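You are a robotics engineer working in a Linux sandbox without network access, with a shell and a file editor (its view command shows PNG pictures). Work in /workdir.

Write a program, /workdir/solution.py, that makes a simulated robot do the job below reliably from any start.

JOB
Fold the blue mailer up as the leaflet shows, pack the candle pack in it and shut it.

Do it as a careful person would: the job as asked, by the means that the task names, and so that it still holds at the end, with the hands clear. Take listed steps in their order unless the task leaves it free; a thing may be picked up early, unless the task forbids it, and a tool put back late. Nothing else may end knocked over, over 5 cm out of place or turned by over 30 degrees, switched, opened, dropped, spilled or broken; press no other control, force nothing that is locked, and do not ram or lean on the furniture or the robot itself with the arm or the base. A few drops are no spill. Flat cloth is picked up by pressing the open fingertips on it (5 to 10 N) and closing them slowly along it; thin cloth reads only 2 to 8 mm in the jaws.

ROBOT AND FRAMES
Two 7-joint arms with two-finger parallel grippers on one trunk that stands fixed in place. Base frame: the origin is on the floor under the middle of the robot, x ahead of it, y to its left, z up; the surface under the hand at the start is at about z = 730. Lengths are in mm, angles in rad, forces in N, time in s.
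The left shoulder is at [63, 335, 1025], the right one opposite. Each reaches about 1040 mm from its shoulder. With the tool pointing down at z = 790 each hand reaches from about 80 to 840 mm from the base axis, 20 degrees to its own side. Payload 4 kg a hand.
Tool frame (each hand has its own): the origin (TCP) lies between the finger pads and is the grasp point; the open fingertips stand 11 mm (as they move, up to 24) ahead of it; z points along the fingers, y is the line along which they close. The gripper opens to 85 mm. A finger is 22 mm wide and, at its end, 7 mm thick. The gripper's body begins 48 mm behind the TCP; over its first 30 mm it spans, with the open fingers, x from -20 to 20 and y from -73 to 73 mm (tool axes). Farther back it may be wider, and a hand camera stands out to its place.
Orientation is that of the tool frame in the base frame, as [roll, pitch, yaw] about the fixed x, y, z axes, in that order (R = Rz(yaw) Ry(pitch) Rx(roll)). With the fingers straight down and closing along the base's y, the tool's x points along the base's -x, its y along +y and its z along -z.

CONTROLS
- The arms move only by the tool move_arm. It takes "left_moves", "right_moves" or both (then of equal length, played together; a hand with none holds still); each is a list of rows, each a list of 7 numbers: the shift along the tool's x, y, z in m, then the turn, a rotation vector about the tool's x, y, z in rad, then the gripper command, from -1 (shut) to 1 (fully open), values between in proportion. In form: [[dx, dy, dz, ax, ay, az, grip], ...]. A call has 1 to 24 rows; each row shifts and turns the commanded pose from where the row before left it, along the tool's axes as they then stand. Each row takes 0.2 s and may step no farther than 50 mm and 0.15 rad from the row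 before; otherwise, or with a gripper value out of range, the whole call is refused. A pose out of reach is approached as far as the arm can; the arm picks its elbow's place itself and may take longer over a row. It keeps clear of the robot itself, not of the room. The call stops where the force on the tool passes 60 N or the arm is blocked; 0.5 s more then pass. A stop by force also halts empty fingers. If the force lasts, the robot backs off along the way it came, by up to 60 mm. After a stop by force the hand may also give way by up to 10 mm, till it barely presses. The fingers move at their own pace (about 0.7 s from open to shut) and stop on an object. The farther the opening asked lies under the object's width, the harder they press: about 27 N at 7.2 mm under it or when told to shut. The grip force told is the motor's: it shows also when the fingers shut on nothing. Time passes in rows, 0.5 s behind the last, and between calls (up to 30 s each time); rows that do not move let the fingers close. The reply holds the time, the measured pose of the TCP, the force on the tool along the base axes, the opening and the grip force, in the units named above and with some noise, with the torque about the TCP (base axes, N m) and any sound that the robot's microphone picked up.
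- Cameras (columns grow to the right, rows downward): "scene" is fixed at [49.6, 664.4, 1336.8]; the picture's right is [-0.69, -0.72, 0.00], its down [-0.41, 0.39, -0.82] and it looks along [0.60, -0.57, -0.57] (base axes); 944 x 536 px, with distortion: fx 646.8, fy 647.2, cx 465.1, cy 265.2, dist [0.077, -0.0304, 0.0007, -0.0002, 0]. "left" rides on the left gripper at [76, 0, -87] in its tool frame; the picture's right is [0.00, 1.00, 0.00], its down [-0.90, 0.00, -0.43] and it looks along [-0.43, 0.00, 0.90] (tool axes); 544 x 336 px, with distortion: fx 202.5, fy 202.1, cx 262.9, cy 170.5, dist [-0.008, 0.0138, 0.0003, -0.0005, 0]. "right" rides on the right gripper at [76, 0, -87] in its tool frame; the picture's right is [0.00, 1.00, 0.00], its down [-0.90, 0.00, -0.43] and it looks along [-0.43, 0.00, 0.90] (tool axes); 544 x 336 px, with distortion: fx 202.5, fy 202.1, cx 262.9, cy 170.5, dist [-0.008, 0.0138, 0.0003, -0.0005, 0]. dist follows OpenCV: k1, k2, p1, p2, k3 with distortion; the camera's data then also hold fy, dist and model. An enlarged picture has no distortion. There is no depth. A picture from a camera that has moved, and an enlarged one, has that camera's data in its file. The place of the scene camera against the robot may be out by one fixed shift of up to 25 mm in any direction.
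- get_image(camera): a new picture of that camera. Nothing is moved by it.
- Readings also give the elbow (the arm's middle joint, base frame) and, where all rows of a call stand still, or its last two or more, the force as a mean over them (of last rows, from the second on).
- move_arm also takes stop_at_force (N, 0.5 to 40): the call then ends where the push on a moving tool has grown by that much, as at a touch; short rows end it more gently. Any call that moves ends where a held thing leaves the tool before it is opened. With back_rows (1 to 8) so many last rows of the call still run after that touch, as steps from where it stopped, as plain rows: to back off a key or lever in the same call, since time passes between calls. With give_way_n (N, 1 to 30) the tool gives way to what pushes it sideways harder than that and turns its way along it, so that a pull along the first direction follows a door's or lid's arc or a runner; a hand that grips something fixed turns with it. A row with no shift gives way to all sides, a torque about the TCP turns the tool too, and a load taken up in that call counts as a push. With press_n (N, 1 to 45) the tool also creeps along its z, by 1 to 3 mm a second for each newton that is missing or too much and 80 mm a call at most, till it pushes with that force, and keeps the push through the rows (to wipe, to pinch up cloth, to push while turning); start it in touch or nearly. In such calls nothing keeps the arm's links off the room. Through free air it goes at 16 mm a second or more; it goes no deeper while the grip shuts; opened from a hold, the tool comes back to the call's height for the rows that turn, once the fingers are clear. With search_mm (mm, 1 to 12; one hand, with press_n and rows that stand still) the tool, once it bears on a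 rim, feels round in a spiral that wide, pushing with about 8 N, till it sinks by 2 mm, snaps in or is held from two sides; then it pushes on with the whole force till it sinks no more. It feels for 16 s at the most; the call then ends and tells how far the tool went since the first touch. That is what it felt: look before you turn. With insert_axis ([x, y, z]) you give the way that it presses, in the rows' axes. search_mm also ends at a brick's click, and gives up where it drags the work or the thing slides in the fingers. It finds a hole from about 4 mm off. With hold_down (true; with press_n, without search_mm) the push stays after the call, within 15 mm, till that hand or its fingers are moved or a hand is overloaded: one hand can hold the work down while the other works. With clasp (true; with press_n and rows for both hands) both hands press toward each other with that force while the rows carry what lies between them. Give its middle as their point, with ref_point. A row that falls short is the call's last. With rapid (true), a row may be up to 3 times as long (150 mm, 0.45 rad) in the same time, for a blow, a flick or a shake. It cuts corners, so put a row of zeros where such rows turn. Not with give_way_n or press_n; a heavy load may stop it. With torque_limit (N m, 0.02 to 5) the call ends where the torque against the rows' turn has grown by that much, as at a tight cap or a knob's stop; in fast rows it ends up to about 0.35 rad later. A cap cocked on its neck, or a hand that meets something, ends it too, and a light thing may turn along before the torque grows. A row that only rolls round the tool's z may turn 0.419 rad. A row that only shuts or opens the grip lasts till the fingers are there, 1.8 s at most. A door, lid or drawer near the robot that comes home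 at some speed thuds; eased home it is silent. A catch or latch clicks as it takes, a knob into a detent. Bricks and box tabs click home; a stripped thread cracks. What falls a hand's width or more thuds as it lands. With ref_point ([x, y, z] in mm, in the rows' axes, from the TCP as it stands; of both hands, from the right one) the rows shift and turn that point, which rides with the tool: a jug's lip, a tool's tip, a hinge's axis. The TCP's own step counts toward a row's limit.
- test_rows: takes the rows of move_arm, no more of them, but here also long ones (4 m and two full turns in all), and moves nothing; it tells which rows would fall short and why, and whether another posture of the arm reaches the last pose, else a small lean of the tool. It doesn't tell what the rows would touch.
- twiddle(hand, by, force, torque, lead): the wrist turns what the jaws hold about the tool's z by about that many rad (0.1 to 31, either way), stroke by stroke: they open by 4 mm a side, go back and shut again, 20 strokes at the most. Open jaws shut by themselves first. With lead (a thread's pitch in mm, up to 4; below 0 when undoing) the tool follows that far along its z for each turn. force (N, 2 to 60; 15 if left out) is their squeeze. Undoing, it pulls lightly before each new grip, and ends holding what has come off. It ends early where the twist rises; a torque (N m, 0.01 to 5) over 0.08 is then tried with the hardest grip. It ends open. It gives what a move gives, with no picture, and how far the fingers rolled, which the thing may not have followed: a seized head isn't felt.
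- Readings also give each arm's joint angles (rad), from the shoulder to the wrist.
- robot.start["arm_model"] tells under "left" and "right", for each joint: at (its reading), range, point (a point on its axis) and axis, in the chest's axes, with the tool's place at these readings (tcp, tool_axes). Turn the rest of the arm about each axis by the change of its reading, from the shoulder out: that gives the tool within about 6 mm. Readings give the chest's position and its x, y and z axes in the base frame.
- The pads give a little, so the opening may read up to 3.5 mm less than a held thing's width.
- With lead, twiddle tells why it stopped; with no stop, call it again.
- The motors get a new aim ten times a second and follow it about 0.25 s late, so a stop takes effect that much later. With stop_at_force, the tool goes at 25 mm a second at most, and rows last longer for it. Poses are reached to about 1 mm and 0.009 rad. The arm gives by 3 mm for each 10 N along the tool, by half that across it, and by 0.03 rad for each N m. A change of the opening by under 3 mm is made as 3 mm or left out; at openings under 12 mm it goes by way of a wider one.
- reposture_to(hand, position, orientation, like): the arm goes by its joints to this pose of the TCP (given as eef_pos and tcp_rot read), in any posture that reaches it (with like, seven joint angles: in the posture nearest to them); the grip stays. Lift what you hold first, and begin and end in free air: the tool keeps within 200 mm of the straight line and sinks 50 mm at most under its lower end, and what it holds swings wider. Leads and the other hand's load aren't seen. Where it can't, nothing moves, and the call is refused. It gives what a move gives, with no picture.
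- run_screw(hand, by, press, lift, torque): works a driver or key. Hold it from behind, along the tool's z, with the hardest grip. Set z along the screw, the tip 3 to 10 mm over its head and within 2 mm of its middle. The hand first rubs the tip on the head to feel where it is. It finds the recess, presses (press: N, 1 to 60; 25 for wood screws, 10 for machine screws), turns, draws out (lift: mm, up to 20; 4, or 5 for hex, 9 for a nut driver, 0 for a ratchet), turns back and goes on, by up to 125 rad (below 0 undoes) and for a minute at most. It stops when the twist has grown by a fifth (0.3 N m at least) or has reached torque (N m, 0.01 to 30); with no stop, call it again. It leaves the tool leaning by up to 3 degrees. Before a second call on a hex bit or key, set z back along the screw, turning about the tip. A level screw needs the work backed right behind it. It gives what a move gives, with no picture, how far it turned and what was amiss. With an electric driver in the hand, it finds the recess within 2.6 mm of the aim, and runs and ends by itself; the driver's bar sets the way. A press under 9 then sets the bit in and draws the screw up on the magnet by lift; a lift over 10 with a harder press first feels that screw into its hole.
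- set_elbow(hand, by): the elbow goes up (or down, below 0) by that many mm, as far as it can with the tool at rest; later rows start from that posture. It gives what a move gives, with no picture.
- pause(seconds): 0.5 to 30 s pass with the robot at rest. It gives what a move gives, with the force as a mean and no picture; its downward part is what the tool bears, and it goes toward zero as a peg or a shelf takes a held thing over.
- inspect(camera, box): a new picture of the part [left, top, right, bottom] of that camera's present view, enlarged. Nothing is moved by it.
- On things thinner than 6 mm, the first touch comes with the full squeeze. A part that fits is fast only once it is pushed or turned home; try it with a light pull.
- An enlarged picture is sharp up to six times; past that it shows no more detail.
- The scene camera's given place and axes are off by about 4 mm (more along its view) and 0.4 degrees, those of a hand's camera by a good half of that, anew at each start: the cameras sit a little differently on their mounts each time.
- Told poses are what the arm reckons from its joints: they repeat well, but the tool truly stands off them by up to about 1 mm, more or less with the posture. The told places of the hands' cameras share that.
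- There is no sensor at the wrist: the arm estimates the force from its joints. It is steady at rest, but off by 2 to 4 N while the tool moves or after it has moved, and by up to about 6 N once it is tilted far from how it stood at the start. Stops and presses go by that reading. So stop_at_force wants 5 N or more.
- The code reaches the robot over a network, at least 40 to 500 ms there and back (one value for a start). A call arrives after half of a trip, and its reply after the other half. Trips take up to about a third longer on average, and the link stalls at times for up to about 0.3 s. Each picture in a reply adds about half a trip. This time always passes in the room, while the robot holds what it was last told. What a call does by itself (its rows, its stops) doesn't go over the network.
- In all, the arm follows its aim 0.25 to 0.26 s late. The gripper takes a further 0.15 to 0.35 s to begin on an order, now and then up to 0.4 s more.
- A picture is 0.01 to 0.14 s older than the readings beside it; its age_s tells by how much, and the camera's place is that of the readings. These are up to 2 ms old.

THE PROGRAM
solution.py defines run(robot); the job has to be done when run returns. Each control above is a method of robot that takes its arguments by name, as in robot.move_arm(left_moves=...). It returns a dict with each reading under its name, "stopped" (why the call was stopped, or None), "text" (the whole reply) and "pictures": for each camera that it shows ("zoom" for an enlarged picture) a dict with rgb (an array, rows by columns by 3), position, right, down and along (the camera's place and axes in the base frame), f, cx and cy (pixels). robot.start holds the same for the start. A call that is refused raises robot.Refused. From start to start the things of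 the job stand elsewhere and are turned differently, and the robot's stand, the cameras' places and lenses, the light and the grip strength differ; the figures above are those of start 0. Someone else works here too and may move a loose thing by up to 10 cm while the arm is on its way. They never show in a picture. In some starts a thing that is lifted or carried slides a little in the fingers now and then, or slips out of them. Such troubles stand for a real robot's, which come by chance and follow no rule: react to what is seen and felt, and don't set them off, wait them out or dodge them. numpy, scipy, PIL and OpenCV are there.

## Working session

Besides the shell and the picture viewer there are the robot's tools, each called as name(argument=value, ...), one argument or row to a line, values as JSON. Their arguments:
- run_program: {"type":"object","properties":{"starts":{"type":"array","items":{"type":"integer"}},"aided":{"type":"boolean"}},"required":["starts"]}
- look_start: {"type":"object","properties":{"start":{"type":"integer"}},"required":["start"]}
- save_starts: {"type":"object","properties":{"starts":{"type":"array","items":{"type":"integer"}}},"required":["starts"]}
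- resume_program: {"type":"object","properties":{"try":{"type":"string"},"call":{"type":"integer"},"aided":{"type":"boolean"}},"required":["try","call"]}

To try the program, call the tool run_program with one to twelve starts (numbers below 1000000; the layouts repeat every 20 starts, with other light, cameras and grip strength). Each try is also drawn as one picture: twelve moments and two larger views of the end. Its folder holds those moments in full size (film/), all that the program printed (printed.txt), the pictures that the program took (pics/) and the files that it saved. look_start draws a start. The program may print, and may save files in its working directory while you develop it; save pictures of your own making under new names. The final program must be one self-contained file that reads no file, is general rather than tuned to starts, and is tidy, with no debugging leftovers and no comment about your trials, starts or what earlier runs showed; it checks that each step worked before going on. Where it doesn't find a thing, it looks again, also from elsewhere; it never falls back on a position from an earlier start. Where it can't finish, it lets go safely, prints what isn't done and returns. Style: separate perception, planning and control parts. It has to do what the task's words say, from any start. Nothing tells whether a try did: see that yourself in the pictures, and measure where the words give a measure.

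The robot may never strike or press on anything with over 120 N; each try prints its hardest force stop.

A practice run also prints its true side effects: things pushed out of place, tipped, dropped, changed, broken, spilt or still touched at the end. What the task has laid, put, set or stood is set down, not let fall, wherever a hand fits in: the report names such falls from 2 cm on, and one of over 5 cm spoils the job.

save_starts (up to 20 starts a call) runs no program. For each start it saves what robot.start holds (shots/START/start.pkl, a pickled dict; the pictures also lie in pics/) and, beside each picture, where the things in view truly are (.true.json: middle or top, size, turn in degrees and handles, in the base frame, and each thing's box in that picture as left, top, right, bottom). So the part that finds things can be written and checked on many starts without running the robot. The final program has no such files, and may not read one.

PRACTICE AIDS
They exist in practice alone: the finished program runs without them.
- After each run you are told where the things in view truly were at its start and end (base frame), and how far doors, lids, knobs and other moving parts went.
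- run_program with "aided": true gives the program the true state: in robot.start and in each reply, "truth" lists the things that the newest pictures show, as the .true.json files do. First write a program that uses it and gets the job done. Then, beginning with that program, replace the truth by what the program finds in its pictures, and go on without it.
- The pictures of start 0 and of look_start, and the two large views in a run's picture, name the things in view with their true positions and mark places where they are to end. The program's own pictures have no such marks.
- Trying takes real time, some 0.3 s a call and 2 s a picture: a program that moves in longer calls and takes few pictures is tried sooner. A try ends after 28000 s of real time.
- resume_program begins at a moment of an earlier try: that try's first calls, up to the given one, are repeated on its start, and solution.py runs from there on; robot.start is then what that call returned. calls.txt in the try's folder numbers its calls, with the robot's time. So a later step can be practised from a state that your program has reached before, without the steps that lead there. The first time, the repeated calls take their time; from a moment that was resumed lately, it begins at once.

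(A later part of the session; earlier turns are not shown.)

```bash
cd /workdir && cat src/1_geometry.py src/3_planning.py
```

```text
"""Folds the blue mailer, packs the candle pack in it and shuts the lid.

Mailer frame: origin under the middle of the base, X to the right, Y toward the lid, Z up; mm and degrees.
A hand's waypoints use u, the distance along X toward that hand's own side, so one path serves both hands.
"""
import re
from collections import namedtuple
from contextlib import suppress
from functools import partial

import cv2
import numpy as np
from scipy.spatial.transform import Rotation

# ================================================================ geometry

TABLE = 730.0
X, Y, Z = np.eye(3)
HANDS = ('left', 'right')
SIGN = {'left': -1, 'right': 1}
OTHER = {'left': 'right', 'right': 'left'}
OPEN = 85.0
CARD = 3.0
PACK = np.array([150.0, 55.0, 36.0])


def vec(*values):
    return np.array(values, float)


def cos_sin(deg):
    return np.cos(np.radians(deg)), np.sin(np.radians(deg))


def ray(deg):
    return vec(*cos_sin(deg))


def rot(axis, deg):
    return Rotation.from_rotvec(np.radians(deg) * np.asarray(axis, float)).as_matrix()


def wrap(deg):
    return (deg + 180) % 360 - 180


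def grid(*axes):
    return np.stack(np.meshgrid(*axes), -1).reshape(-1, len(axes)).astype(float)


def tool_axes(turn):
    """Axes of a tool given as (azimuth of its camera side, lean of its wrist along x, along y)."""
    lean = Rotation.from_rotvec(np.radians([-turn[2], turn[1], 0])).as_matrix()
    return lean @ rot(Z, turn[0] - 180) @ np.diag([-1.0, 1, -1])


def tool_turn(axes, near):
    """Inverse of tool_axes, with the azimuth closest to near."""
    normal = np.cross(-Z, axes[:, 2])
    size = np.linalg.norm(normal)
    lean = normal / max(size, 1e-9) * np.arctan2(size, -axes[2, 2])
    x = Rotation.from_rotvec(-lean).apply(axes[:, 0])
    azimuth = np.degrees(np.arctan2(x[1], x[0]))
    return vec(near + wrap(azimuth - near), np.degrees(lean[1]), -np.degrees(lean[0]))


def tip_ahead(opening):
    """How far the fingertips stand ahead of the TCP."""
    return np.sqrt(57.5 ** 2 - (opening / 2 - 5.7) ** 2) - 33


# A hand in the base frame: the point between its fingertips, its turn (see tool_axes) and its opening.
Pose = namedtuple('Pose', 'tip turn opening')
# A hand in a thing's frame: its camera faces `azimuth` and its wrist leans by `lean` toward `toward`
# (0 outward, 90 along Y, 180 inward, 270 against Y).
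Way = namedtuple('Way', 'u y z azimuth lean toward opening', defaults=(0, 0, 0))


class Frame(namedtuple('Frame', 'x y yaw')):
    """A place on the table."""

    def world(self, points):
        return np.asarray(points, float) @ rot(Z, self.yaw).T + vec(self.x, self.y, TABLE)

    def local(self, points):
        return (np.asarray(points, float) - vec(self.x, self.y, TABLE)) @ rot(Z, self.yaw)

    def pose(self, hand, way):
        azimuth, toward = way.azimuth, way.toward
        if hand == 'left':
            azimuth, toward = 180 - azimuth, 180 - toward
        return Pose(self.world((SIGN[hand] * way.u, way.y, way.z)),
                    vec(azimuth + self.yaw, *(way.lean * ray(toward + self.yaw))), way.opening)

    def gap(self, other):
        """How far a point 100 mm from the origin moves at most between the two places."""
        return np.hypot(self.x - other.x, self.y - other.y) + 100 * np.radians(abs(wrap(self.yaw - other.yaw)))


# A part of the blank: the part it hangs on, a point of its hinge, the way it reaches from there, its flat outline.
Panel = namedtuple('Panel', 'parent hinge outward outline')


def blank_panels():
    def across(half):
        return np.array(half + [(-x, y) for x, y in half[::-1]], float)

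    def along(half):
        return half + [(x, -y) for x, y in half[::-1]]

    panels = {
        'base': Panel(None, vec(0, 0, 0), Y, across([(95.6, -56.5), (95.6, 56.5)])),
        'front': Panel('base', vec(0, -56.5, 0), -Y, across([(4, -101.5), (11, -111.3), (92.4, -111.3), (92.4, -56.5)])),
        'back': Panel('base', vec(0, 56.5, 0), Y, across([(92.4, 56.5), (92.4, 111.6)])),
        'lid': Panel('back', vec(0, 111.6, 0), Y, across([(84.6, 111.6), (84.6, 221.2)])),
        'flap': Panel('lid', vec(0, 221.2, 0), Y, across([(80.3, 221.2), (80.3, 253), (74, 264), (63, 271)]))}
    ear = [(92.4, 59.5), (145.2, 59.5), (145.2, 93.8), (121, 107.5), (92.4, 109.8)]
    wing = [(84.6, 114), (99, 120), (112, 130), (122, 144), (130.9, 163), (130.9, 199), (84.6, 215.6)]
    inner = [(157.6, 53.6), (211.2, 51), (211.2, 38), (212.7, 38), (212.7, 21), (211.2, 21)]
    for side, sign in SIGN.items():
        for name, parent, outline in (
                ('front ear', 'front', [(x, -y) for x, y in ear]), ('back ear', 'back', ear), ('wing', 'lid', wing),
                ('outer', 'base', along([(95.6, 57.3), (151, 57.3)])),
                ('top', f'{side} outer', along([(151, 54.2), (157.6, 54.2)])),
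                ('inner', f'{side} top', along(inner))):
            outline = np.array(outline) * (sign, 1)
            panels[f'{side} {name}'] = Panel(parent, vec(outline[0, 0], 0, 0), sign * X, outline)
    return panels


def pack_panels():
    x, y, z = PACK / (2, 2, 1)
    panels = {'base': Panel(None, vec(0, 0, 0), Y, np.array([(x, -y), (x, y), (-x, y), (-x, -y)]))}
    for sign in (-1, 1):
        for name, outward, outline in (('end', X, [(x, -y), (x + z, -y), (x + z, y), (x, y)]),
                                       ('side', Y, [(x, y), (x, y + z), (-x, y + z), (-x, y)])):
            outline = sign * np.array(outline)
            panels[f'{name} {sign}'] = Panel('base', vec(*outline[0], 0), sign * outward, outline)
    return panels


PANELS = blank_panels()
FLAT = dict.fromkeys(PANELS, 0.0)


class Failed(Exception):
    """A step could not be brought to its end."""


# ================================================================ planning: places on the table

FOLDING_ZONES = (215, -57, 57), (238, -14, 14), (160, -111, 105)


def pack_clearance(places, pack, zones):
    """Least gap between the pack and zones (half width, from Y, to Y) of a mailer at each of the places."""
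    rim = np.array([(x, y, 0) for x in np.linspace(-.5, .5, 13) for y in (-.5, 0, .5)]) * PACK
    dx, dy = np.moveaxis(pack.world(rim)[:, :2] - places[..., None, :2], -1, 0)
    c, s = cos_sin(places[..., 2:])
    u, y = abs(dx * c + dy * s), dy * c - dx * s
    return np.min([np.hypot(np.maximum(u - half, 0), y - np.clip(y, low, high)) for half, low, high in zones], (0, -1))


def folding_place(home, span, pack, depth):
    """A place in easy reach of both arms, at or left of the blank's own spot, with room for the fingers and
    with `depth` left free before the leaflet."""
    places = grid(np.arange(400, 531, 10), home.y + np.arange(0, 161, 10), np.arange(-110, -69, 5))
    x, y, yaw = places.T
    room = pack_clearance(places, pack, FOLDING_ZONES)
    lack = np.maximum(15 - room, 0) + np.maximum(span[0] + 140 - x, 0) + np.maximum(x + depth - span[1], 0)
    cost = ((x - 490 + np.maximum(y - 150, 0) / 2) / 30) ** 2 + ((y - home.y) / 70) ** 2 + ((y - 60) / 100) ** 2 + ((yaw + 90) / 10) ** 2
    return Frame(*places[np.argmin(cost + 10 * lack)])


def sliding_route(start, goal, span, pack):
    """Places through which the blank slides from start to goal without brushing the pack."""
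    start, goal = np.array(start), np.array(goal)
    zones = (215, -57, 57), (146, -111, 125)
    detours = grid(np.arange(-60, 61, 20), np.arange(0, 121, 20), np.linspace(-.5, .5, 5) * (goal - start)[2])
    middles = (start + goal) / 2 + detours
    routes = np.concatenate([np.linspace(start, middles, 9, axis=1), np.linspace(middles, goal, 9, axis=1)], 1)
    wanted = min(10, pack_clearance(start, pack, zones))
    c, s = np.abs(cos_sin(routes[..., 2]))
    lack = np.maximum(wanted - pack_clearance(routes, pack, zones), 0)
    lack += np.maximum(routes[..., 0] + 215 * c + 57 * s + 5 - span[1], 0)
    best = routes[np.argmin(np.linalg.norm(detours, axis=1) + 20 * lack.sum(1))]
    return [Frame(*place) for place in best[2::3]]


def closing_place(home, span):
    """A place far enough out for both wrists to follow the lid toward the robot."""
    y = np.clip(home.y - 90, 10, 85)
    return Frame(min(545 + 0.3 * abs(y - 10), span[1] - 115), y, -90)


# ================================================================ planning: hand poses

VIEW = Way(210, -30, 190, 180, 30, 0)
HIGH_VIEW = VIEW._replace(z=240)
SIDE_VIEW = VIEW._replace(azimuth=270)
LOW_VIEW = Way(200, -10, 110, 270, 45, 0)
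PACK_VIEW = VIEW._replace(u=100, y=0)
RIGHT_SHOULDER = vec(63, -335, 1025)
BACK_HINGE = vec(0, 56.5, CARD / 2)
SIDE_HINGE = vec(95.6, CARD / 2)
LID_HINGE = vec(0, 57.5, 56.6)


def axes_of(way):
    return tool_axes((way.azimuth, *(way.lean * ray(way.toward))))


def aligned(tip, wrist, camera, opening, near):
    """The hand with its wrist and its camera lying from the fingertips in the given directions."""
    azimuth, *lean = tool_turn(np.column_stack([camera, np.cross(camera, wrist), -wrist]), near)
    return Way(*tip, azimuth, np.hypot(*lean), np.degrees(np.arctan2(lean[1], lean[0])), opening)


def drawn_back(way, by):
    return Way(*(vec(*way[:3]) - by * axes_of(way)[:, 2]), *way[3:])


def lowered(way, by):
    return way._replace(z=way.z - by)


def turned(way, pivot, turn):
    axes = turn @ axes_of(way)
    return aligned(pivot + turn @ (vec(*way[:3]) - pivot), -axes[:, 2], axes[:, 0], way.opening, way.azimuth)


def pad_at(point, out, azimuth, lean, tilt, opening):
    """The hand with the lower edge of one pad at a point. That pad is the one toward `out`; the wrist leans
    that way by `lean` and toward the camera by `tilt`."""
    camera = vec(*ray(azimuth), 0)
    (cl, sl), (ct, st) = cos_sin(lean), cos_sin(tilt)
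    across, up = out * cl - Z * sl, out * sl + Z * cl
    tip = vec(*point) - across * opening / 2 + up * 11 * abs(st)
    return aligned(tip, up * ct + camera * st, camera * ct - up * st, opening, azimuth)


def tip_at(point, normal, azimuth, lean, toward):
    """The shut hand with its fingertips touching a face at a point."""
    way = Way(0, 0, 0, azimuth, lean, toward)
    slope = np.abs(normal @ axes_of(way))
    return Way(*(point + normal * (11 * slope[0] + 7.5 * slope[1])), *way[3:])


def edge_lift(hinge, length, bite):
    """Three paths of (distance from the middle, height) for a pad that raises a flat panel: down and against its
    cut edge; up by friction, just enough to break the crease; under the sprung edge and on to upright."""
    def arc(steps):
        return [(hinge + length * ray(a)[0] - into, max(length * ray(a)[1] - under, 0)) for a, into, under in steps]

    edge = hinge + length
    press = [(edge + 7, 14), (edge + 5, 1), (edge + 3, -1.5), (edge - bite, -1.5)]
    crack = arc([(a, bite + 2.5, .6) for a in np.linspace(0, 35, 5)[1:]] + [(30, 0, 0)])
    crack += [(edge + 4, length * ray(23)[1]), (edge + 4, 1)]
    stand = arc(((12, 3.5, 10), (25, 3.5, 11), (40, 3.5, 11), (55, 2, 11), (70, 0, 13))) + [(hinge + 4, length - 16)]
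    return press, crack, stand


def blank_hold(box):
    """The right hand's fingertips on the base, leaning the way that leaves its arm neither folded nor stretched."""
    def strain(way):
        pose = box.pose('right', way)
        return abs(np.linalg.norm(pose.tip - 330 * tool_axes(pose.turn)[:, 2] - RIGHT_SHOULDER) - 430)

    return min((Way(30, 25, -5, toward + 220, 38, toward) for toward in range(-110, -9, 10)), key=strain)


def facing_robot(box, way):
    """The same grip with the left hand rolled half round, where the wrist could not turn to it otherwise."""
    return way._replace(azimuth=way.azimuth + 180) if box.yaw > -40 else way


def ear_pad(box, u, z):
    return facing_robot(box, pad_at((u, 80, z), X, 90, 3, 0, OPEN))


def ear_grip(wall, ear, opening=0, off=0, slant=38):
    """Pinches a back ear, with the wrist slanting toward the lid."""
    turn = rot(X, wall) @ rot(-Y, ear)
    c, s = cos_sin(slant)
    return aligned(BACK_HINGE + 92.4 * X + turn @ vec(21, 24, off), turn @ vec(c, s, 0), turn @ vec(-s, c, 0),
                   opening, 90 + wall)


def ear_handle(box, wall, ear, opening=0, off=0):
    return facing_robot(box, ear_grip(wall, ear, opening, off, 15))


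def ear_swing(wall):
    """Swings the back wall by an ear, which unfolds as the wall rises, so that the wrist stays up."""
    return ear_grip(wall, np.interp(wall, (0, 55, 90, 130, 150), (60, 55, 20, -12, -29)))


def front_pad(out, z, tilt=0):
    return pad_at((48, -out, z), -Y, 180, 3, tilt, OPEN)


def front_push(wall):
    c, s = cos_sin(wall)
    return pad_at((52, -56.5 - 42 * c - 1.5 * s, 1.5 + 42 * s - 1.5 * c), -Y, 180, 0, -25, 30)


def front_grip(opening=0, z=34):
    return pad_at((58, -56.5 - opening / 2, z), -Y, 180, 0, -28, opening)


def ear_push(end, ear):
    """Fingertips on the outer face of the 'front' or 'back' ear."""
    if end == 'back':
        stages = (-35, -15, 5, 25, 45, 70, 90, 115, 145)
        wall, mirror = 84, vec(1, 1, 1)
        lean = np.interp(ear, stages, (45, 45, 45, 43, 42, 40, 36, 30, 30))
        toward = np.interp(ear, stages, (30, 25, 5, -20, -30, -40, -48, -60, -70))
    else:
        wall, mirror = 90, vec(1, -1, 1)
        lean, toward = 18, np.interp(ear, (-20, 90, 145), (-22, 0, 25))
    turn = rot(X, wall) @ rot(-Y, ear)
    point = BACK_HINGE + 92.4 * X + turn @ vec(38, 22, -CARD / 2)
    return tip_at(mirror * point, mirror * (turn @ -Z), 180, lean, toward)


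def side_pad(u, z, lean, opening=40, tilt=8):
    """The hand across a side wall, with its outer pad at (u, z)."""
    return pad_at((u, 0, z), X, 270, lean, tilt, opening)


def inner_face(outer, total, reach):
    """A point on the inner wall, given the outer wall's angle and the sum of the side's three folds."""
    return SIDE_HINGE + 55.4 * ray(outer) + 6.6 * ray(outer + 8) + reach * ray(total) + CARD / 2 * ray(total - 90)


def side_scoop(angle):
    """The outer finger under the free edge of a side that is still straight."""
    return side_pad(*(SIDE_HINGE + 115.5 * ray(angle) + CARD / 2 * ray(angle - 90) - 17 * ray(60)), 30)


def side_grip(outer, total, opening=0):
    middle = SIDE_HINGE + 55.4 * ray(outer) + 6.6 * ray((outer + total) / 2) + 34 * ray(total)
    return side_pad(*(middle + opening / 2 * ray(total - 90)), 90 - total, opening)


def side_crease(outer, total, lean=0):
    """The outer finger on the inner wall."""
    return side_pad(*inner_face(outer, total, 40), lean)


def side_push(outer, total, lean, reach=30):
    """The inner finger on the inner wall, while the outer finger stands behind the fold."""
    return side_pad(*(inner_face(outer, total, reach) + 43 * ray(-lean)), lean)


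def over_pack(box, pack, z, opening=0, lean=0):
    """The right hand across the pack, turned as little as may be from how it will set it into the mailer."""
    yaw = box.yaw + (pack.yaw - box.yaw + 90) % 180 - 90
    return pack._replace(yaw=yaw).pose('right', Way(0, 0, z, 180, lean, -150 - yaw, opening))


def over_base(u, y, z, opening=0):
    """The hand over the base, leaning away from the open lid."""
    return Way(u, y, z, 180, 7, -90, opening)


def lid_axes(angle):
    return rot(X, 90 + angle)


def flap_point(lid, flap, u, reach, depth=0):
    return LID_HINGE + lid_axes(lid) @ vec(u, 109.6, 0) + lid_axes(lid + flap) @ vec(0, reach, depth)


def flap_grip(lid, flap, opening=0):
    turn = lid_axes(lid + flap)
    c, s = cos_sin(25)
    return aligned(flap_point(lid, flap, 45, 24), turn @ vec(s, c, 0), turn @ vec(-c, s, 0), opening, 180)


def wing_grip(lid, wing, opening=0):
    turn = lid_axes(lid) @ rot(-Y, wing)
    c, s = cos_sin(8)
    tip = LID_HINGE + lid_axes(lid) @ vec(84.6, 0, 0) + turn @ vec(38, 72, 0)
    return aligned(tip, turn @ vec(s, c, 0), turn @ vec(-c, s, 0), opening, 180 - wing)


def astride(y, z, opening=66):
    """One pad at (y, z) before the tuck flap, the other finger over the lid."""
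    return pad_at((8, y, z), -Y, 0, 0, 24, opening)


def flap_push(lid, flap):
    return astride(*flap_point(lid, flap, 0, 36, -CARD / 2)[1:])


def flap_is_in(folds):
    _, y, z = flap_point(folds['lid'], folds['flap'], 0, 49.8)
    return y > -69 and z < 52


def backstop(u, y, z):
    return Way(u, y, z, 270, 40, 23, 26)


def lid_push(lid, into=0):
    turn = lid_axes(lid)
    return tip_at(LID_HINGE + turn @ vec(55, 78, into - CARD / 2), turn @ -Z, 270, 28, 10)
```

```bash
cd /workdir && cat src/4_control.py; cat dev/mk.sh; cat dev/dbg.py; cat dev/spy_eyes.py
```

```text
# ================================================================ control: the arms

class Arms:
    """Turns fingertip poses into rows for move_arm and keeps track of the commanded poses."""

    ELBOW_HEIGHT = {'left': 1130, 'right': 1175}

    def __init__(self, robot):
        self.robot = robot
        self.reading = robot.start
        self.aim = {}
        self.clicked = False
        for hand in HANDS:
            wrist = np.degrees(self.reading[hand + '_joint angles'][6])
            self.aim[hand] = self.measured(hand, SIGN[hand] * (wrist + 28), np.clip(self.opening(hand), 0, OPEN))

    def opening(self, hand):
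        return self.reading[hand + '_opening']

    def force(self, hand):
        return np.array(self.reading[hand + '_ft_force'])

    def pinches_card(self, hand):
        return self.aim[hand].opening == 0 and 0.5 * CARD < self.opening(hand) < 2.5 * CARD

    def grips_pack(self, hand):
        return self.aim[hand].opening == 0 and abs(self.opening(hand) - PACK[1]) < 8

    def measured(self, hand, azimuth, opening):
        axes = Rotation.from_euler('xyz', self.reading[hand + '_tcp_rot']).as_matrix()
        tip = np.array(self.reading[hand + '_eef_pos']) + axes[:, 2] * tip_ahead(opening)
        return Pose(tip, tool_turn(axes, azimuth), opening)

    def actual(self, hand):
        return self.measured(hand, self.aim[hand].turn[0], self.aim[hand].opening)

    def lag(self, hand):
        """How far a hand is from where it was told to be."""
        return np.linalg.norm(self.actual(hand).tip - self.aim[hand].tip)

    @staticmethod
    def between(a, b, part):
        return Pose(*(p + (q - p) * part for p, q in zip(a, b)))

    @staticmethod
    def row(a, b):
        axes_a, axes_b = tool_axes(a.turn), tool_axes(b.turn)
        shift = b.tip - axes_b[:, 2] * tip_ahead(b.opening) - a.tip + axes_a[:, 2] * tip_ahead(a.opening)
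        turn = Rotation.from_matrix(axes_a.T @ axes_b).as_rotvec()
        return [*map(float, axes_a.T @ shift / 1000), *map(float, turn), float(b.opening / OPEN * 2 - 1)]

    def row_count(self, a, b, step):
        sixths = np.array([self.row(self.between(a, b, k / 6), self.between(a, b, (k + 1) / 6)) for k in range(6)])
        shift = 6000 * np.linalg.norm(sixths[:, :3], axis=1).max()
        turn = 6 * np.linalg.norm(sixths[:, 3:6], axis=1).max()
        only_rolls = shift < 1e-6 and np.abs(sixths[:, 3:5]).max() < 1e-9
        rows = max(shift / step, turn / (0.4 if only_rolls else 0.14), abs(b.opening - a.opening) / 30, 1)
        return int(np.ceil(rows - 1e-6))

    def move(self, paths, step=45, touch=None):
        """Plays the hands' lists of poses together, in rows of at most `step` mm; with `touch`, only up to a push
        of that many newtons."""
        tracks = {hand: [self.aim[hand]] for hand in paths}
        for k in range(max(map(len, paths.values()))):
            goals = {hand: path[min(k, len(path) - 1)] for hand, path in paths.items()}
            count = max(self.row_count(tracks[hand][-1], goals[hand], step) for hand in paths)
            for hand, track in tracks.items():
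                track += [self.between(track[-1], goals[hand], (i + 1) / count) for i in range(count)]
        for first in range(0, len(track) - 1, 24):
            parts = {hand: track[first:first + 25] for hand, track in tracks.items()}
            rows = {hand + '_moves': list(map(self.row, part, part[1:])) for hand, part in parts.items()}
            self.reading = self.robot.move_arm(**rows, **({'stop_at_force': touch} if touch else {}))
            self.clicked |= 'click' in self.reading['text']
            self.aim.update({hand: part[-1] for hand, part in parts.items()})
            stop = self.reading['stopped'] or ('out of reach' if 'out of reach' in self.reading['text'] else None)
            if not stop:
                continue
            number = re.search(r'in row (\d+)', stop)
            reached = min(first + (int(number.group(1)) if number else 24), len(track) - 1)
            rest = {hand: tracks.get(hand, [self.aim[hand]]) for hand in HANDS}
            self.aim.update({hand: track[reached] for hand, track in tracks.items()})
            self.aim = {hand: self.actual(hand) for hand in HANDS}
            if 'left the tool' in stop:
                return self.move({hand: track[reached + 1:] or track[-1:] for hand, track in rest.items()}, step, touch)
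            if touch and number:
                return
            raise Failed(stop)

    def roll(self, hand, azimuth):
        """Turns a hand about its own axis."""
        aim = self.aim[hand]
        self.move({hand: [aim._replace(turn=vec(azimuth, *aim.turn[1:]))]})

    def posture(self, hand, pose):
        """Goes to a pose with the wrist bent the natural way and the elbow out and low."""
        aim, pose = self.aim[hand], pose._replace(opening=self.aim[hand].opening)
        is_near = np.abs(pose.turn - aim.turn).max() < 30 and self.reading[hand + '_joint angles'][5] > 0.5
        if is_near or not self.swing(hand, pose):
            self.move({hand: [pose]})
        if self.lag(hand) > 4:
            self.aim[hand] = self.actual(hand)
        self.set_elbow(hand)

    def swing(self, hand, pose):
        """Has the arm find its own way to a pose, joint by joint; tells whether there was one."""
        axes, like = tool_axes(pose.turn), np.radians([-42, 74, -105, 104, 57, 79, SIGN[hand] * pose.turn[0] - 60])
        try:
            self.reading = self.robot.reposture_to(
                hand=hand, position=(pose.tip - axes[:, 2] * tip_ahead(pose.opening)).tolist(),
                orientation=Rotation.from_matrix(axes).as_euler('xyz').tolist(), like=like.tolist())
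        except self.robot.Refused:
            return False
        self.aim[hand] = self.measured(hand, pose.turn[0], pose.opening)
        return True

    def set_elbow(self, hand, height=None):
        rise = (height or self.ELBOW_HEIGHT[hand]) - self.reading[hand + '_elbow'][2]
        if abs(rise) > 25:
            self.reading = self.robot.set_elbow(hand=hand, by=float(rise))

    def bear(self, hand, force):
        """Shifts the aim of a hand that presses on something until it feels the given force."""
        for _ in range(3):
            miss = self.force(hand) - force
            if np.linalg.norm(miss) > 4:
                self.move({hand: [self.aim[hand]._replace(tip=self.aim[hand].tip + miss * vec(.45, .5, .6))]}, 6)

    def wait(self, seconds):
        self.reading = self.robot.pause(seconds=seconds)


#!/bin/bash
# usage: mk.sh true|spy|final ["python statements before j.run"] [first step]
cd /workdir
if [ $1 = final ]; then cat src/*.py > solution.py; else
cat src/*.py dev/dbg.py dev/$1_eyes.py > solution.py
printf '\n\ndef run(robot):\n    spy = Spy(robot, %s); j = spy.job = Job(spy)\n    %s\n    try: j.run(%s)\n    except Exception: log(traceback.format_exc()); raise\n' "${4:-0}" "${2:-pass}" "${3:-0}" >> solution.py; fi
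python3 -c "import solution"; rm -rf log.txt calls.pkl looks.pkl __pycache__; date


# ================================================================ development only
np.set_printoptions(precision=1, suppress=True, linewidth=160)
import pickle, sys, traceback
_LOG = open('log.txt', 'w'); _PK = open('calls.pkl', 'wb'); _LK = open('looks.pkl', 'wb')
def log(*a):
    _LOG.write(' '.join(str(x) for x in a) + '\n'); _LOG.flush()
def print(*a):
    log('PRINT', *a); sys.stdout.write(' '.join(map(str, a))[:110] + '\n')
TRUE_NAME = {'front': 'front wall', 'back': 'back wall', 'lid': 'lid', 'flap': 'tuck flap'}
for _s in HANDS: TRUE_NAME.update({f'{_s} {a}': f'{_s} {b}' for a, b in (('front ear',) * 2, ('back ear',) * 2, ('wing', 'lid wing'), ('outer', 'outer wall'), ('top', 'wall top'), ('inner', 'inner wall'))})
def where():
    f = sys._getframe(2)
    while f and (f.f_code.co_name in ('move', 'go', 'do', 'both', 'roll', 'pinch', 'bear', 'posture', 'stand_by', 'overview', 'set_elbow', 'swing', 'wait', 'look', 'confirm', 'views', 'mailer', 'pack', 'call', 'note_look', 'see_pack') or f.f_code.co_name[0] == '<'): f = f.f_back
    return f'{f.f_code.co_name}:{f.f_lineno}' if f else ''
class Spy:
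    """wraps the robot: counts calls, logs poses and truth"""
    def __init__(s, robot, n=0):
        s._r = robot; s.start = robot.start; s.Refused = robot.Refused; s.n = n; s.T = {}; s.all = {}; s.job = None; s.fresh = {}
        s.last = robot.start; s.note(robot.start)
    def note(s, r):
        out = []
        for t in r.get('truth', []):
            s.all[t['name']] = t; s.fresh[t['name']] = t
            if ('mailer' in t['name'] or 'candle' in t['name']) and 'inside' not in t['name']:
                k = ''.join(w[0] if t['name'] != 'blue mailer lid' else w for w in t['name'].replace('blue mailer ', '').split())
                if 'now' in t:
                    v = round(t['now'])
                    if s.T.get(k, 0) != v: out.append(f'{k}={v}')
                else:
                    f = s.job.box if s.job else Frame(0, 0, 0)
                    v = (*t['centre'], t['yaw'], t['tilt'])
                    if s.T.get(k) != v: out.append(f"{k}=({','.join(str(round(x)) for x in f.local(t['centre']))}|{wrap(t['yaw'] - f.yaw):.0f},{t['tilt']:.0f})")
                s.T[k] = v
        return '-> ' + ' '.join(sorted(out)) if out else ''
    def __getattr__(s, name):
        fn = getattr(s._r, name)
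        def call(**kw):
            try: r = fn(**kw)
            except s.Refused as e: log('REFUSED', name, e); raise
            s.n += 1
            if name == 'test_rows': return r
            pickle.dump((name, kw, {k: v for k, v in r.items() if k != 'pictures'}), _PK); _PK.flush()
            s.last = {**s.last, **r}; ms = []; f = s.job.box; g = lambda v: ','.join('%.0f' % x for x in v)
            for h in HANDS:
                if h + '_moves' in kw or kw.get('hand') == h:
                    R = Rotation.from_euler('xyz', r[h + '_tcp_rot']).as_matrix(); w = min(max(r[h + '_opening'], 0), 85)
                    m = vec(SIGN[h], 1, 1)
                    ms.append(f"{h[0].upper()}({g(m * f.local(np.array(r[h + '_eef_pos']) + R[:, 2] * tip_ahead(w)))}) F({g(m * (np.array(r[h + '_ft_force']) @ rot(Z, f.yaw)))})" + (f' w{w:.1f}' if w > .4 else '') + ' q[' + g([*np.degrees(r[h + '_joint angles']), r[h + '_elbow'][2]]) + ']')
            extra = [l[:200] for l in r['text'].split('\n') if not l.startswith(('time', 'left_', 'right_', 'chest', 'left joints', 'right joints'))] if name not in ('get_image', 'inspect') else []
            n = s.note(r)
            if name not in ('get_image', 'inspect') or n: log(f'[{s.n}] {where()} {name[:4] if name != "move_arm" else ""} t={r.get("time", 0):.0f}', *ms, *extra, n)
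            return r
        return call
    def true_frame(s):
        M = {'back wall': (0, 56.5), 'front wall': (0, -56.5), 'left outer wall': (-95.6, 0), 'right outer wall': (95.6, 0)}
        T = s.fresh; flat = lambda n: abs(s.all.get('blue mailer ' + n, {}).get('now', 99)) < 2
        for n, k in (('left', -1), ('right', 1)):
            if flat(n + ' outer wall'): M.update({n + ' wall top': (k * 151, 0), n + ' inner wall': (k * 157.6, 0)})
            if flat('front wall'): M[n + ' front ear'] = (k * 92.4, -84.8)
            if flat('back wall'): M.update({n + ' back ear': (k * 92.4, 84.8), n + ' lid wing': (k * 84.6, 164.8), 'lid': (0, 111.6), 'tuck flap': (0, 221.2)})
        b = T.get('blue mailer') or s.all['blue mailer']; A = [(0, 0)]; B = [b['centre'][:2]]
        for n, p in M.items():
            if 'blue mailer ' + n in T: A.append(p); B.append(T['blue mailer ' + n]['pivot'][:2])
        A = np.array(A, float); B = np.array(B, float); a = A - A.mean(0); c = B - B.mean(0)
        th = np.degrees(np.arctan2((a[:, 0] * c[:, 1] - a[:, 1] * c[:, 0]).sum(), (a * c).sum())) if len(A) > 2 else b['yaw']
        return Frame(*(B.mean(0) - rot(Z, th)[:2, :2] @ A.mean(0)), th)
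    def true_folds(s):
        return {k: s.fresh['blue mailer ' + n]['now'] for k, n in TRUE_NAME.items() if 'blue mailer ' + n in s.fresh}
    def note_look(s, kind, pics, **k):
        aided = 'blue mailer' in s.all
        pickle.dump(dict(kind=kind, at=where(), pics=pics, box=tuple(s.true_frame()) if aided else None, folds=s.true_folds(), pack=s.fresh.get('candle pack'), openings=[s.last[h + '_opening'] for h in HANDS], **k), _LK); _LK.flush()

import time
_short = lambda n: ''.join(w[0] for w in n.split()) if ' ' in n else n
class Eyes(Eyes):
    def views(s, hands=HANDS):
        s.robot.fresh = {}; views = []
        for h in hands:
            views += super().views([h]); views[-1].name = f'{s.robot.n:03d}_{h}'
        return views
    def mailer(s, views, box, folds, doubtful=()):
        r = s.robot; t = time.process_time()
        r.note_look('mailer', [v.name for v in views], expected=(box and tuple(box), dict(folds)), doubtful=doubtful, mounts=s.mounts)
        try: new, seen = super().mailer(views, box, folds, doubtful)
        except Failed: log('   look FAILED', where()); raise
        q = s.card.agreement(views, s.card.state(new, CARD / 2, seen, s.mounts)); err = ''
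        if 'blue mailer' in r.all:
            T = r.true_frame(); err = f'err{np.r_[T.local((new.x, new.y, 0))[:2], wrap(new.yaw - T.yaw)]} ' + ' '.join(f'{_short(n)}{seen[n]:.0f}/{v:.0f}' for n, v in r.true_folds().items() if abs(seen[n] - v) > 7)
        log('   look', where(), np.array(new), 'moved', box and np.r_[box.local((new.x, new.y, 0))[:2], wrap(new.yaw - box.yaw)], f'q{q:.2f} {time.process_time() - t:.1f}s', *(f'{_short(n)}={seen[n]:.0f}' for n in doubtful), err)
        return new, seen
    def calibrate(s, views, blank):
        s.robot.note_look('calibrate', [v.name for v in views]); super().calibrate(views, blank); log('   mounts', s.mounts)
    def table_span(s, views, box):
        span = super().table_span(views, box); log('   span', np.array(span)); return span
    def pack(s, view, span, bottom=0):
        r = s.robot; r.note_look('pack', [view.name], bottom=bottom, span=span, mounts=s.mounts); got = clear = super().pack(view, span, bottom); t = r.all.get('candle pack')
        log('   pack', where(), got and np.array(got), 'clear' if clear else 'UNCLEAR', got and t and f"err{vec(got.x - t['centre'][0], got.y - t['centre'][1], (got.yaw - t['yaw'] + 90) % 180 - 90)}")
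        return got
```

```bash
cd /workdir && cat src/2_perception.py
```

```text
# ================================================================ perception: a model of panels fitted to pictures

# A state holds x, y, yaw and height of a thing, its folds, and the errors of the two cameras' mounts.
PLACE, HEIGHT, FOLDS = slice(0, 3), 3, slice(4, -12)
MOUNT = {'left': slice(-12, -6), 'right': slice(-6, None)}
Edges = namedtuple('Edges', 'index pixel normal shift line')


def unit(vectors):
    return vectors / np.maximum(np.linalg.norm(vectors, axis=-1, keepdims=True), 1e-9)


def dot(a, b):
    return (a * b).sum(-1)


def sample(image, pixels):
    return cv2.remap(image, pixels.astype(np.float32), None, cv2.INTER_LINEAR)


class View:
    """A hand camera's picture without distortion. For each colour it has an image of its strength and one that
    holds 1 on that colour, -1 on what may lie behind it and 0 on what may hide it."""

    def __init__(self, hand, picture):
        self.hand, self.eye = hand, np.array(picture['position'], float)
        self.axes = np.array([picture[axis] for axis in ('right', 'down', 'along')], float)
        self.focus, self.centre = vec(picture['f'], picture['fy']), vec(picture['cx'], picture['cy'])
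        lens = np.vstack([np.column_stack([np.diag(self.focus), self.centre]), Z])
        rgb = cv2.undistort(picture['rgb'], lens, np.array(picture['dist'], float))
        self.rgb = cv2.GaussianBlur(rgb.astype(np.float32), (0, 0), 0.7)
        red, green, blue = np.moveaxis(self.rgb, 2, 0)
        is_blue, lit = blue - red > 0.2 * (blue + red + 20), red > 55
        is_yellow = (green - blue > np.clip(0.55 * red, 30, 62)) & (red > green) | (red - green > 0.55 * red + 15)
        is_yellow = cv2.morphologyEx(np.uint8(is_yellow), cv2.MORPH_CLOSE, np.ones((5, 5))) > 0
        self.strength = {'blue': blue - red, 'yellow': red - blue}
        self.kind = {'blue': np.where(is_blue, 1, -1.0 * (lit & ~is_yellow)).astype(np.float32),
                     'yellow': np.where(is_yellow, 1, -1.0 * (lit | is_blue)).astype(np.float32)}

    def project(self, points, states):
        mount = states[..., None, MOUNT[self.hand]]
        local = (points - self.eye) @ self.axes.T
        local = local - mount[..., :3] - np.cross(np.radians(mount[..., 3:]), local)
        return self.focus * local[..., :2] / np.maximum(local[..., 2:], 5) + self.centre


class Model:
    """A thing of hinged flat panels with one colour. Its cut edges have another."""

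    def __init__(self, panels, thickness, colour):
        self.panels, self.thickness, self.colour = panels, thickness, colour
        self.axes = np.array([np.cross(panel.outward, Z) for panel in panels.values()])
        self.bounds = np.array([[[*end(panel.outline, 0), side * thickness / 2] for panel in panels.values()]
                                for end, side in ((np.min, -1), (np.max, 1))])
        self.map = np.full((600, 600), -1, np.int32)
        points, outward, owner = [], [], []
        for index, panel in enumerate(panels.values()):
            cv2.fillPoly(self.map, [np.int32((panel.outline + 300) * 16)], index, shift=4)
            corners = np.pad(panel.outline, ((0, 0), (0, 1)))
            sense = np.sign(cv2.contourArea(np.float32(panel.outline), oriented=True))
            for a, b in zip(corners, np.roll(corners, -1, 0)):
                count = int(np.linalg.norm(b - a) // 6 + 1)
                points += [a + (b - a) * (k + 0.5) / count for k in range(count)]
                outward += [sense * unit(np.cross(b - a, Z))] * count
                owner += [index] * count
        self.points, self.outward, self.owner = np.array(points), np.array(outward), np.array(owner)
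        self.cut = self.panel_at(self.points + 1.5 * self.outward) < 0

    def state(self, place, height, folds, mounts):
        return np.r_[place, height, [folds[name] for name in self.panels], mounts].astype(float)

    def panel_at(self, points):
        column, row = np.moveaxis(np.clip(np.rint(points[..., :2]) + 300, 0, 599).astype(int), -1, 0)
        return self.map[row, column]

    def poses(self, states):
        """For each state and panel, the rotation and the shift that take it from the flat blank to the room."""
        folds = Rotation.from_rotvec((np.radians(states[:, FOLDS, None]) * self.axes).reshape(-1, 3))
        folds = folds.as_matrix().reshape(len(states), -1, 3, 3)
        poses = {None: (Rotation.from_rotvec(np.radians(states[:, 2:3]) * Z).as_matrix(),
                        states[:, [0, 1, HEIGHT]] + TABLE * Z)}
        for index, (name, panel) in enumerate(self.panels.items()):
            turn, shift = poses[panel.parent]
            folded = turn @ folds[:, index]
            poses[name] = folded, shift + (turn - folded) @ panel.hinge
        return [np.stack(part, 1) for part in zip(*(poses[name] for name in self.panels))]

    def outlines(self, states, index=slice(None)):
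        turns, shifts = self.poses(states)
        owner = self.owner[index]
        return np.einsum('snij,nj->sni', turns[:, owner], self.points[index]) + shifts[:, owner]

    def overlap(self, views, states):
        """For each state, how many pixels of the thing's colour its silhouette covers, less those of the background."""
        scores = np.zeros(len(states))
        starts = np.flatnonzero(np.diff(self.owner[::2])) + 1
        for view in views:
            kind = cv2.resize(view.kind[self.colour], None, fx=0.25, fy=0.25, interpolation=cv2.INTER_AREA)
            for first in range(0, len(states), 200):
                batch = states[first:first + 200]
                pixels = view.project(self.outlines(batch, slice(None, None, 2)), batch)
                for k, outline in enumerate(np.int32(np.clip(4 * (pixels - 1.5), -2e4, 2e4))):
                    mask = np.zeros(kind.shape, np.uint8)
                    for polygon in np.split(outline, starts):
                        cv2.fillPoly(mask, [polygon], 1, shift=4)
                    scores[first + k] += 16 * kind[mask > 0].sum()
        return scores

    def cast(self, eye, points, turns, shifts):
        """How far the ray from the eye toward each point runs before it meets a panel, and whether it meets a face."""
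        eyes = np.einsum('pij,pi->pj', turns, eye - shifts)[:, None]
        rays = unit(points - eye) @ turns + 1e-12
        reaches = (self.bounds[:, :, None] - eyes) / rays
        enter, leave = reaches.min(0), reaches.max(0).min(-1)
        reach = enter.max(-1)
        hit = self.panel_at(eyes + (reach + leave)[..., None] / 2 * rays) == np.arange(len(turns))[:, None]
        reach = np.where(hit & (reach > 0) & (reach <= leave), reach, np.inf)
        return reach.min(0), (enter[..., 2] == reach.min(0)).any(0)

    def edges(self, view, state):
        """The outline points that should show as a step from the thing's colour to the background along the normal,
        or as the thin line of a cut edge before other panels; `shift` is where on the normal."""
        (turns,), (shifts,) = self.poses(state[None])
        turn = turns[self.owner]
        points = np.einsum('nij,nj->ni', turn, self.points) + shifts[self.owner]
        outward, face = np.einsum('nij,nj->ni', turn, self.outward), turn[..., 2]
        sight, tangent = points - view.eye, np.cross(outward, face)
        across = unit(np.cross(sight, tangent))
        pixel = view.project(points, state)
        along = view.project(points + tangent, state) - pixel
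        aside = view.project(points + across, state) - pixel
        normal = unit(aside - unit(along) * dot(aside, unit(along))[:, None])
        scale = np.maximum(dot(aside, normal), 1e-3)
        half = self.thickness / 2 * np.where(self.cut, np.abs(dot(face, across)), 1)
        strip = self.cut & (dot(outward, sight) < 0)
        in_view = (pixel > 5).all(1) & (pixel < vec(*view.rgb.shape[1::-1]) - 6).all(1) & (sight @ view.axes[2] > 30)
        index = np.flatnonzero(in_view & (np.linalg.norm(along, axis=1) > 0.35 * scale))
        points, across, pixel, normal, scale, half, strip = (
            values[index] for values in (points, across, pixel, normal, scale, half, strip))

        def probe(offset):
            reach, on_face = self.cast(view.eye, points + across * offset[:, None], turns, shifts)
            return reach - np.linalg.norm(points - view.eye, axis=1), on_face

        (before, face_before), (behind, face_behind) = (probe(side * (half + 2.5 / scale)) for side in (-1, 1))
        step = face_before & np.isinf(behind) | face_behind & np.isinf(before)
        line = strip & face_before & face_behind & (np.maximum(before, behind) > 8) & (half * scale > 0.5)
        side = np.where(face_before, 1, -1)
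        hidden = probe(np.where(strip, 0, side * (half + 0.3)))[0] < -5
        hidden |= ~strip & ~probe(side * (half - 2 / scale))[1]
        shown = (step | line) & ~hidden
        shift = np.where(line, 0, np.where(strip, -1, 1) * half * scale)
        return Edges(*(values[shown] for values in (index, pixel, normal * side[:, None], shift, line)))

    def measure(self, view, edges, reach):
        """Looks for each edge within `reach` pixels along its normal. Gives how far out it lies (nan if it isn't
        there) and whether it could have been seen."""
        offsets = np.arange(-reach - 4, reach + 5)
        pixels = edges.pixel[:, None] + edges.normal[:, None] * (offsets + edges.shift[:, None])[..., None]
        strength, kind = (sample(images[self.colour], pixels) for images in (view.strength, view.kind))

        def at(values, by):
            return values[:, 4 + by:len(offsets) - 4 + by]

        def response(by):
            step = at(strength, by - 1) - at(strength, by + 1)
            line = np.minimum(at(strength, by - 3), at(strength, by + 3)) - at(strength, by)
            return np.where(edges.line[:, None], line, step)

        low, mid, high = response(-1), response(0), response(1)
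        beyond = np.where(edges.line[:, None], at(kind, 4), -np.minimum(at(kind, 3), at(kind, 4)))
        peak = (mid >= low) & (mid > high) & (mid > 10) & (at(kind, -3) > 0.5) & (beyond > 0.5)
        where = offsets[4:-4] + np.clip((high - low) / np.maximum(4 * mid - 2 * low - 2 * high, 1e-3), -0.5, 0.5)
        best = np.argmax(peak * mid / (1 + (2 * where / reach) ** 2), axis=1)
        rows = np.arange(len(best))
        clear = (np.abs(kind[:, [reach, reach + 8]]) > 0.5).all(1)
        return np.where(peak[rows, best], where[rows, best], np.nan), clear

    def fit(self, views, state, spread, reaches=(10, 6, 4, 3, 2, 2)):
        """Moves a state, whose parts are known to within `spread`, until its edges lie on those in the pictures."""
        prior = state
        for reach in reaches:
            varied = state + 0.1 * np.eye(len(state) + 1, len(state), -1)
            slopes, misses = [np.zeros((0, len(state)))], [np.zeros(0)]
            for view in views:
                edges = self.edges(view, state)
                if len(edges.index):
                    miss = self.measure(view, edges, reach)[0]
                    found = np.isfinite(miss)
                    pixels = view.project(self.outlines(varied, edges.index[found]), varied)
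                    slopes.append(dot(pixels[1:] - pixels[0], edges.normal[found]).T / 0.1)
                    misses.append(miss[found])
            slopes, misses, step = np.vstack(slopes), np.concatenate(misses), np.zeros(len(state))
            for tolerance in np.geomspace(reach, 0.3 + reach / 6, 5):
                weighted = slopes.T / (1 + ((misses - slopes @ step) / tolerance) ** 2) ** 2 / 3
                step = np.linalg.solve(weighted @ slopes + np.diag(spread ** -2.0),
                                       weighted @ misses + (prior - state) / spread ** 2)
            state = state + step
        return state

    def search(self, views, state, places):
        """The state moved to where its silhouette fits best, beginning from the best of the given places."""
        for size in (16, 16, 8, 8, 4, 0):
            states = np.tile(state, (len(places), 1))
            states[:, PLACE] = places
            state = states[np.argmax(self.overlap(views, states))]
            places = state[PLACE] + grid(*np.outer((1, 1, 0.4), (-size, 0, size)))
        return state

    def support(self, views, state):
        """How many edge points are found, missing and hidden."""
        counts = np.zeros(3)
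        for view in views:
            edges = self.edges(view, state)
            if len(edges.index):
                miss, clear = self.measure(view, edges, 3)
                counts += np.bincount(np.where(np.abs(miss) < 2.5, 0, np.where(clear, 1, 2)), minlength=3)
        return counts

    def agreement(self, views, state):
        found, missing, _ = self.support(views, state)
        return found / (found + missing + 10)

    def variants(self, state, names, step):
        """The state itself, then the same with the named folds at all angles."""
        angles = grid(*[np.arange(-30 if 'ear' in name else -3, 112, step) for name in names])
        states = np.tile(state, (1 + len(angles), 1))
        states[1:, FOLDS][:, [list(self.panels).index(name) for name in names]] = angles
        return states

    def refold(self, views, state, name):
        """The state with one fold at another angle, if the edges in the pictures bear that out clearly better."""
        states = self.variants(state, [name], 3)
        scores = np.array([self.support(views, state) for state in states]) @ (1, -0.5, 0)
        scores[0] += 5
        return states[np.argmax(scores)]

    def reshape(self, views, state, names):
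        """The state with the named folds at the angles where its silhouette fits best."""
        states = self.variants(state, names, 6)
        return states[np.argmax(self.overlap(views, states))]


class Eyes:
    """Finds the mailer, the pack and the free part of the table with the two hand cameras."""

    MOUNT_ERROR = np.tile(np.repeat((2.0, 0.25), 3), 2)
    POSE_ERROR = MOUNT_ERROR / 5

    def __init__(self, robot):
        self.robot, self.mounts = robot, np.zeros(12)
        self.card, self.candles = Model(PANELS, CARD, 'blue'), Model(pack_panels(), 0.1, 'yellow')

    def views(self, hands=HANDS):
        return [View(hand, self.robot.get_image(camera=hand)['pictures'][hand]) for hand in hands]

    def mailer(self, views, box, folds, doubtful=()):
        """The mailer's place and folds, given what they should be; doubtful folds are tried at every angle.
        It is searched for if it isn't there, and all over the table if no place is given."""
        def fit(state):
            loose = np.where(np.abs(state[FOLDS]) < 2, 1, 5)
            return self.card.fit(views, state, np.r_[5, 5, 3, 0.3, 0.3, loose[1:], self.POSE_ERROR])

        def settle(state):
            state = fit(state)
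            for name in doubtful:
                state = self.card.refold(views, state, name)
            return fit(state) if doubtful else state

        if box:
            places = np.array(box) + grid(*[np.arange(-120, 121, 24)] * 2, np.arange(-45, 46, 15))
        else:
            places = grid(np.arange(280, 641, 30), np.arange(-240, 361, 30), np.arange(-180, 180, 20))
        agreement = partial(self.card.agreement, views)
        expected = self.card.state(box or places[0], CARD / 2, folds, self.mounts)
        state = settle(expected)
        if agreement(state) < 0.76:
            state = max(state, settle(self.card.search(views, expected, places)), key=agreement)
        if len(doubtful) > 1:
            other = fit(self.card.reshape(views, state, doubtful[:2]))
            state = other if agreement(other) > agreement(state) + 0.04 else state
        if agreement(state) < 0.6:
            raise Failed('the mailer is not in sight')
        return Frame(*state[:2], wrap(state[2])), dict(zip(PANELS, state[FOLDS] * (np.abs(state[FOLDS]) > 2)))

    def calibrate(self, views, blank):
        """Measures how the cameras sit on their mounts from views of the flat blank from several sides."""
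        spread = np.r_[5, 5, 3, 0.01, [0.01] * len(PANELS), self.MOUNT_ERROR]
        state = self.card.fit(views, self.card.state(blank, CARD / 2, FLAT, np.zeros(12)), spread)
        if min(self.card.agreement([view], state) for view in views) < 0.6:
            raise Failed('the views of the blank disagree')
        self.mounts = state[-12:]

    def table_span(self, views, box):
        """The x of the table's front edge and of the leaflet's foot: where the wood ends before and behind the blank."""
        xs, ys = box.x + np.arange(-260, 421, 4), box.y + np.arange(-300, 301, 10)
        points = np.stack(np.broadcast_arrays(xs, ys[:, None], TABLE), -1)
        red, _, blue = np.moveaxis([sample(view.rgb, view.project(points, self.mounts)) for view in views], -1, 0)
        tint = (blue - red) / (blue + red + 20)
        seen = np.array([cv2.erode(mask, np.ones((3, 5))) > 0 for mask in np.uint8((red > 55) & (tint < 0.2))])
        wood = np.array([own < 0.55 * np.percentile(own[mask], 40) for own, mask in zip(tint, seen)])
        other = (seen & ~wood).sum((0, 1)) / (seen.sum((0, 1)) + 1) > 0.3
        before, behind = xs[other & (xs < box.x - 60)], xs[other & (xs > box.x + 120)]
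        return before.max(initial=xs[0]), behind.min(initial=xs[-1])

    def pack(self, view, span, bottom=0):
        """The place of the pack, with its underside about that high; None unless most of its outline shows."""
        top = bottom + PACK[2]
        xs, ys = np.arange(span[0] + 20, span[1] + 80, 10), np.arange(-600, 500, 10)
        points = np.stack(np.broadcast_arrays(xs, ys[:, None], TABLE + top), -1)
        yellow = cv2.blur(sample(view.kind['yellow'], view.project(points, self.mounts)).clip(0), (5, 5))
        spots = points.reshape(-1, 3)[np.argsort(-yellow.ravel())[:120:2], :2]
        places = np.array([(*spot, yaw) for spot in spots for yaw in range(0, 180, 20)])
        folds = {**dict.fromkeys(self.candles.panels, -90), 'base': 0}
        state = self.candles.search([view], self.candles.state(places[0], top, folds, self.mounts), places)
        held = 5 if bottom > CARD else 0.3
        state = self.candles.fit([view], state, np.r_[8, 8, 8, held, held, [0.01] * 4, self.POSE_ERROR])
        found, *others = self.candles.support([view], state)
        return Frame(*state[PLACE]) if found > max(sum(others), 25) else None
```

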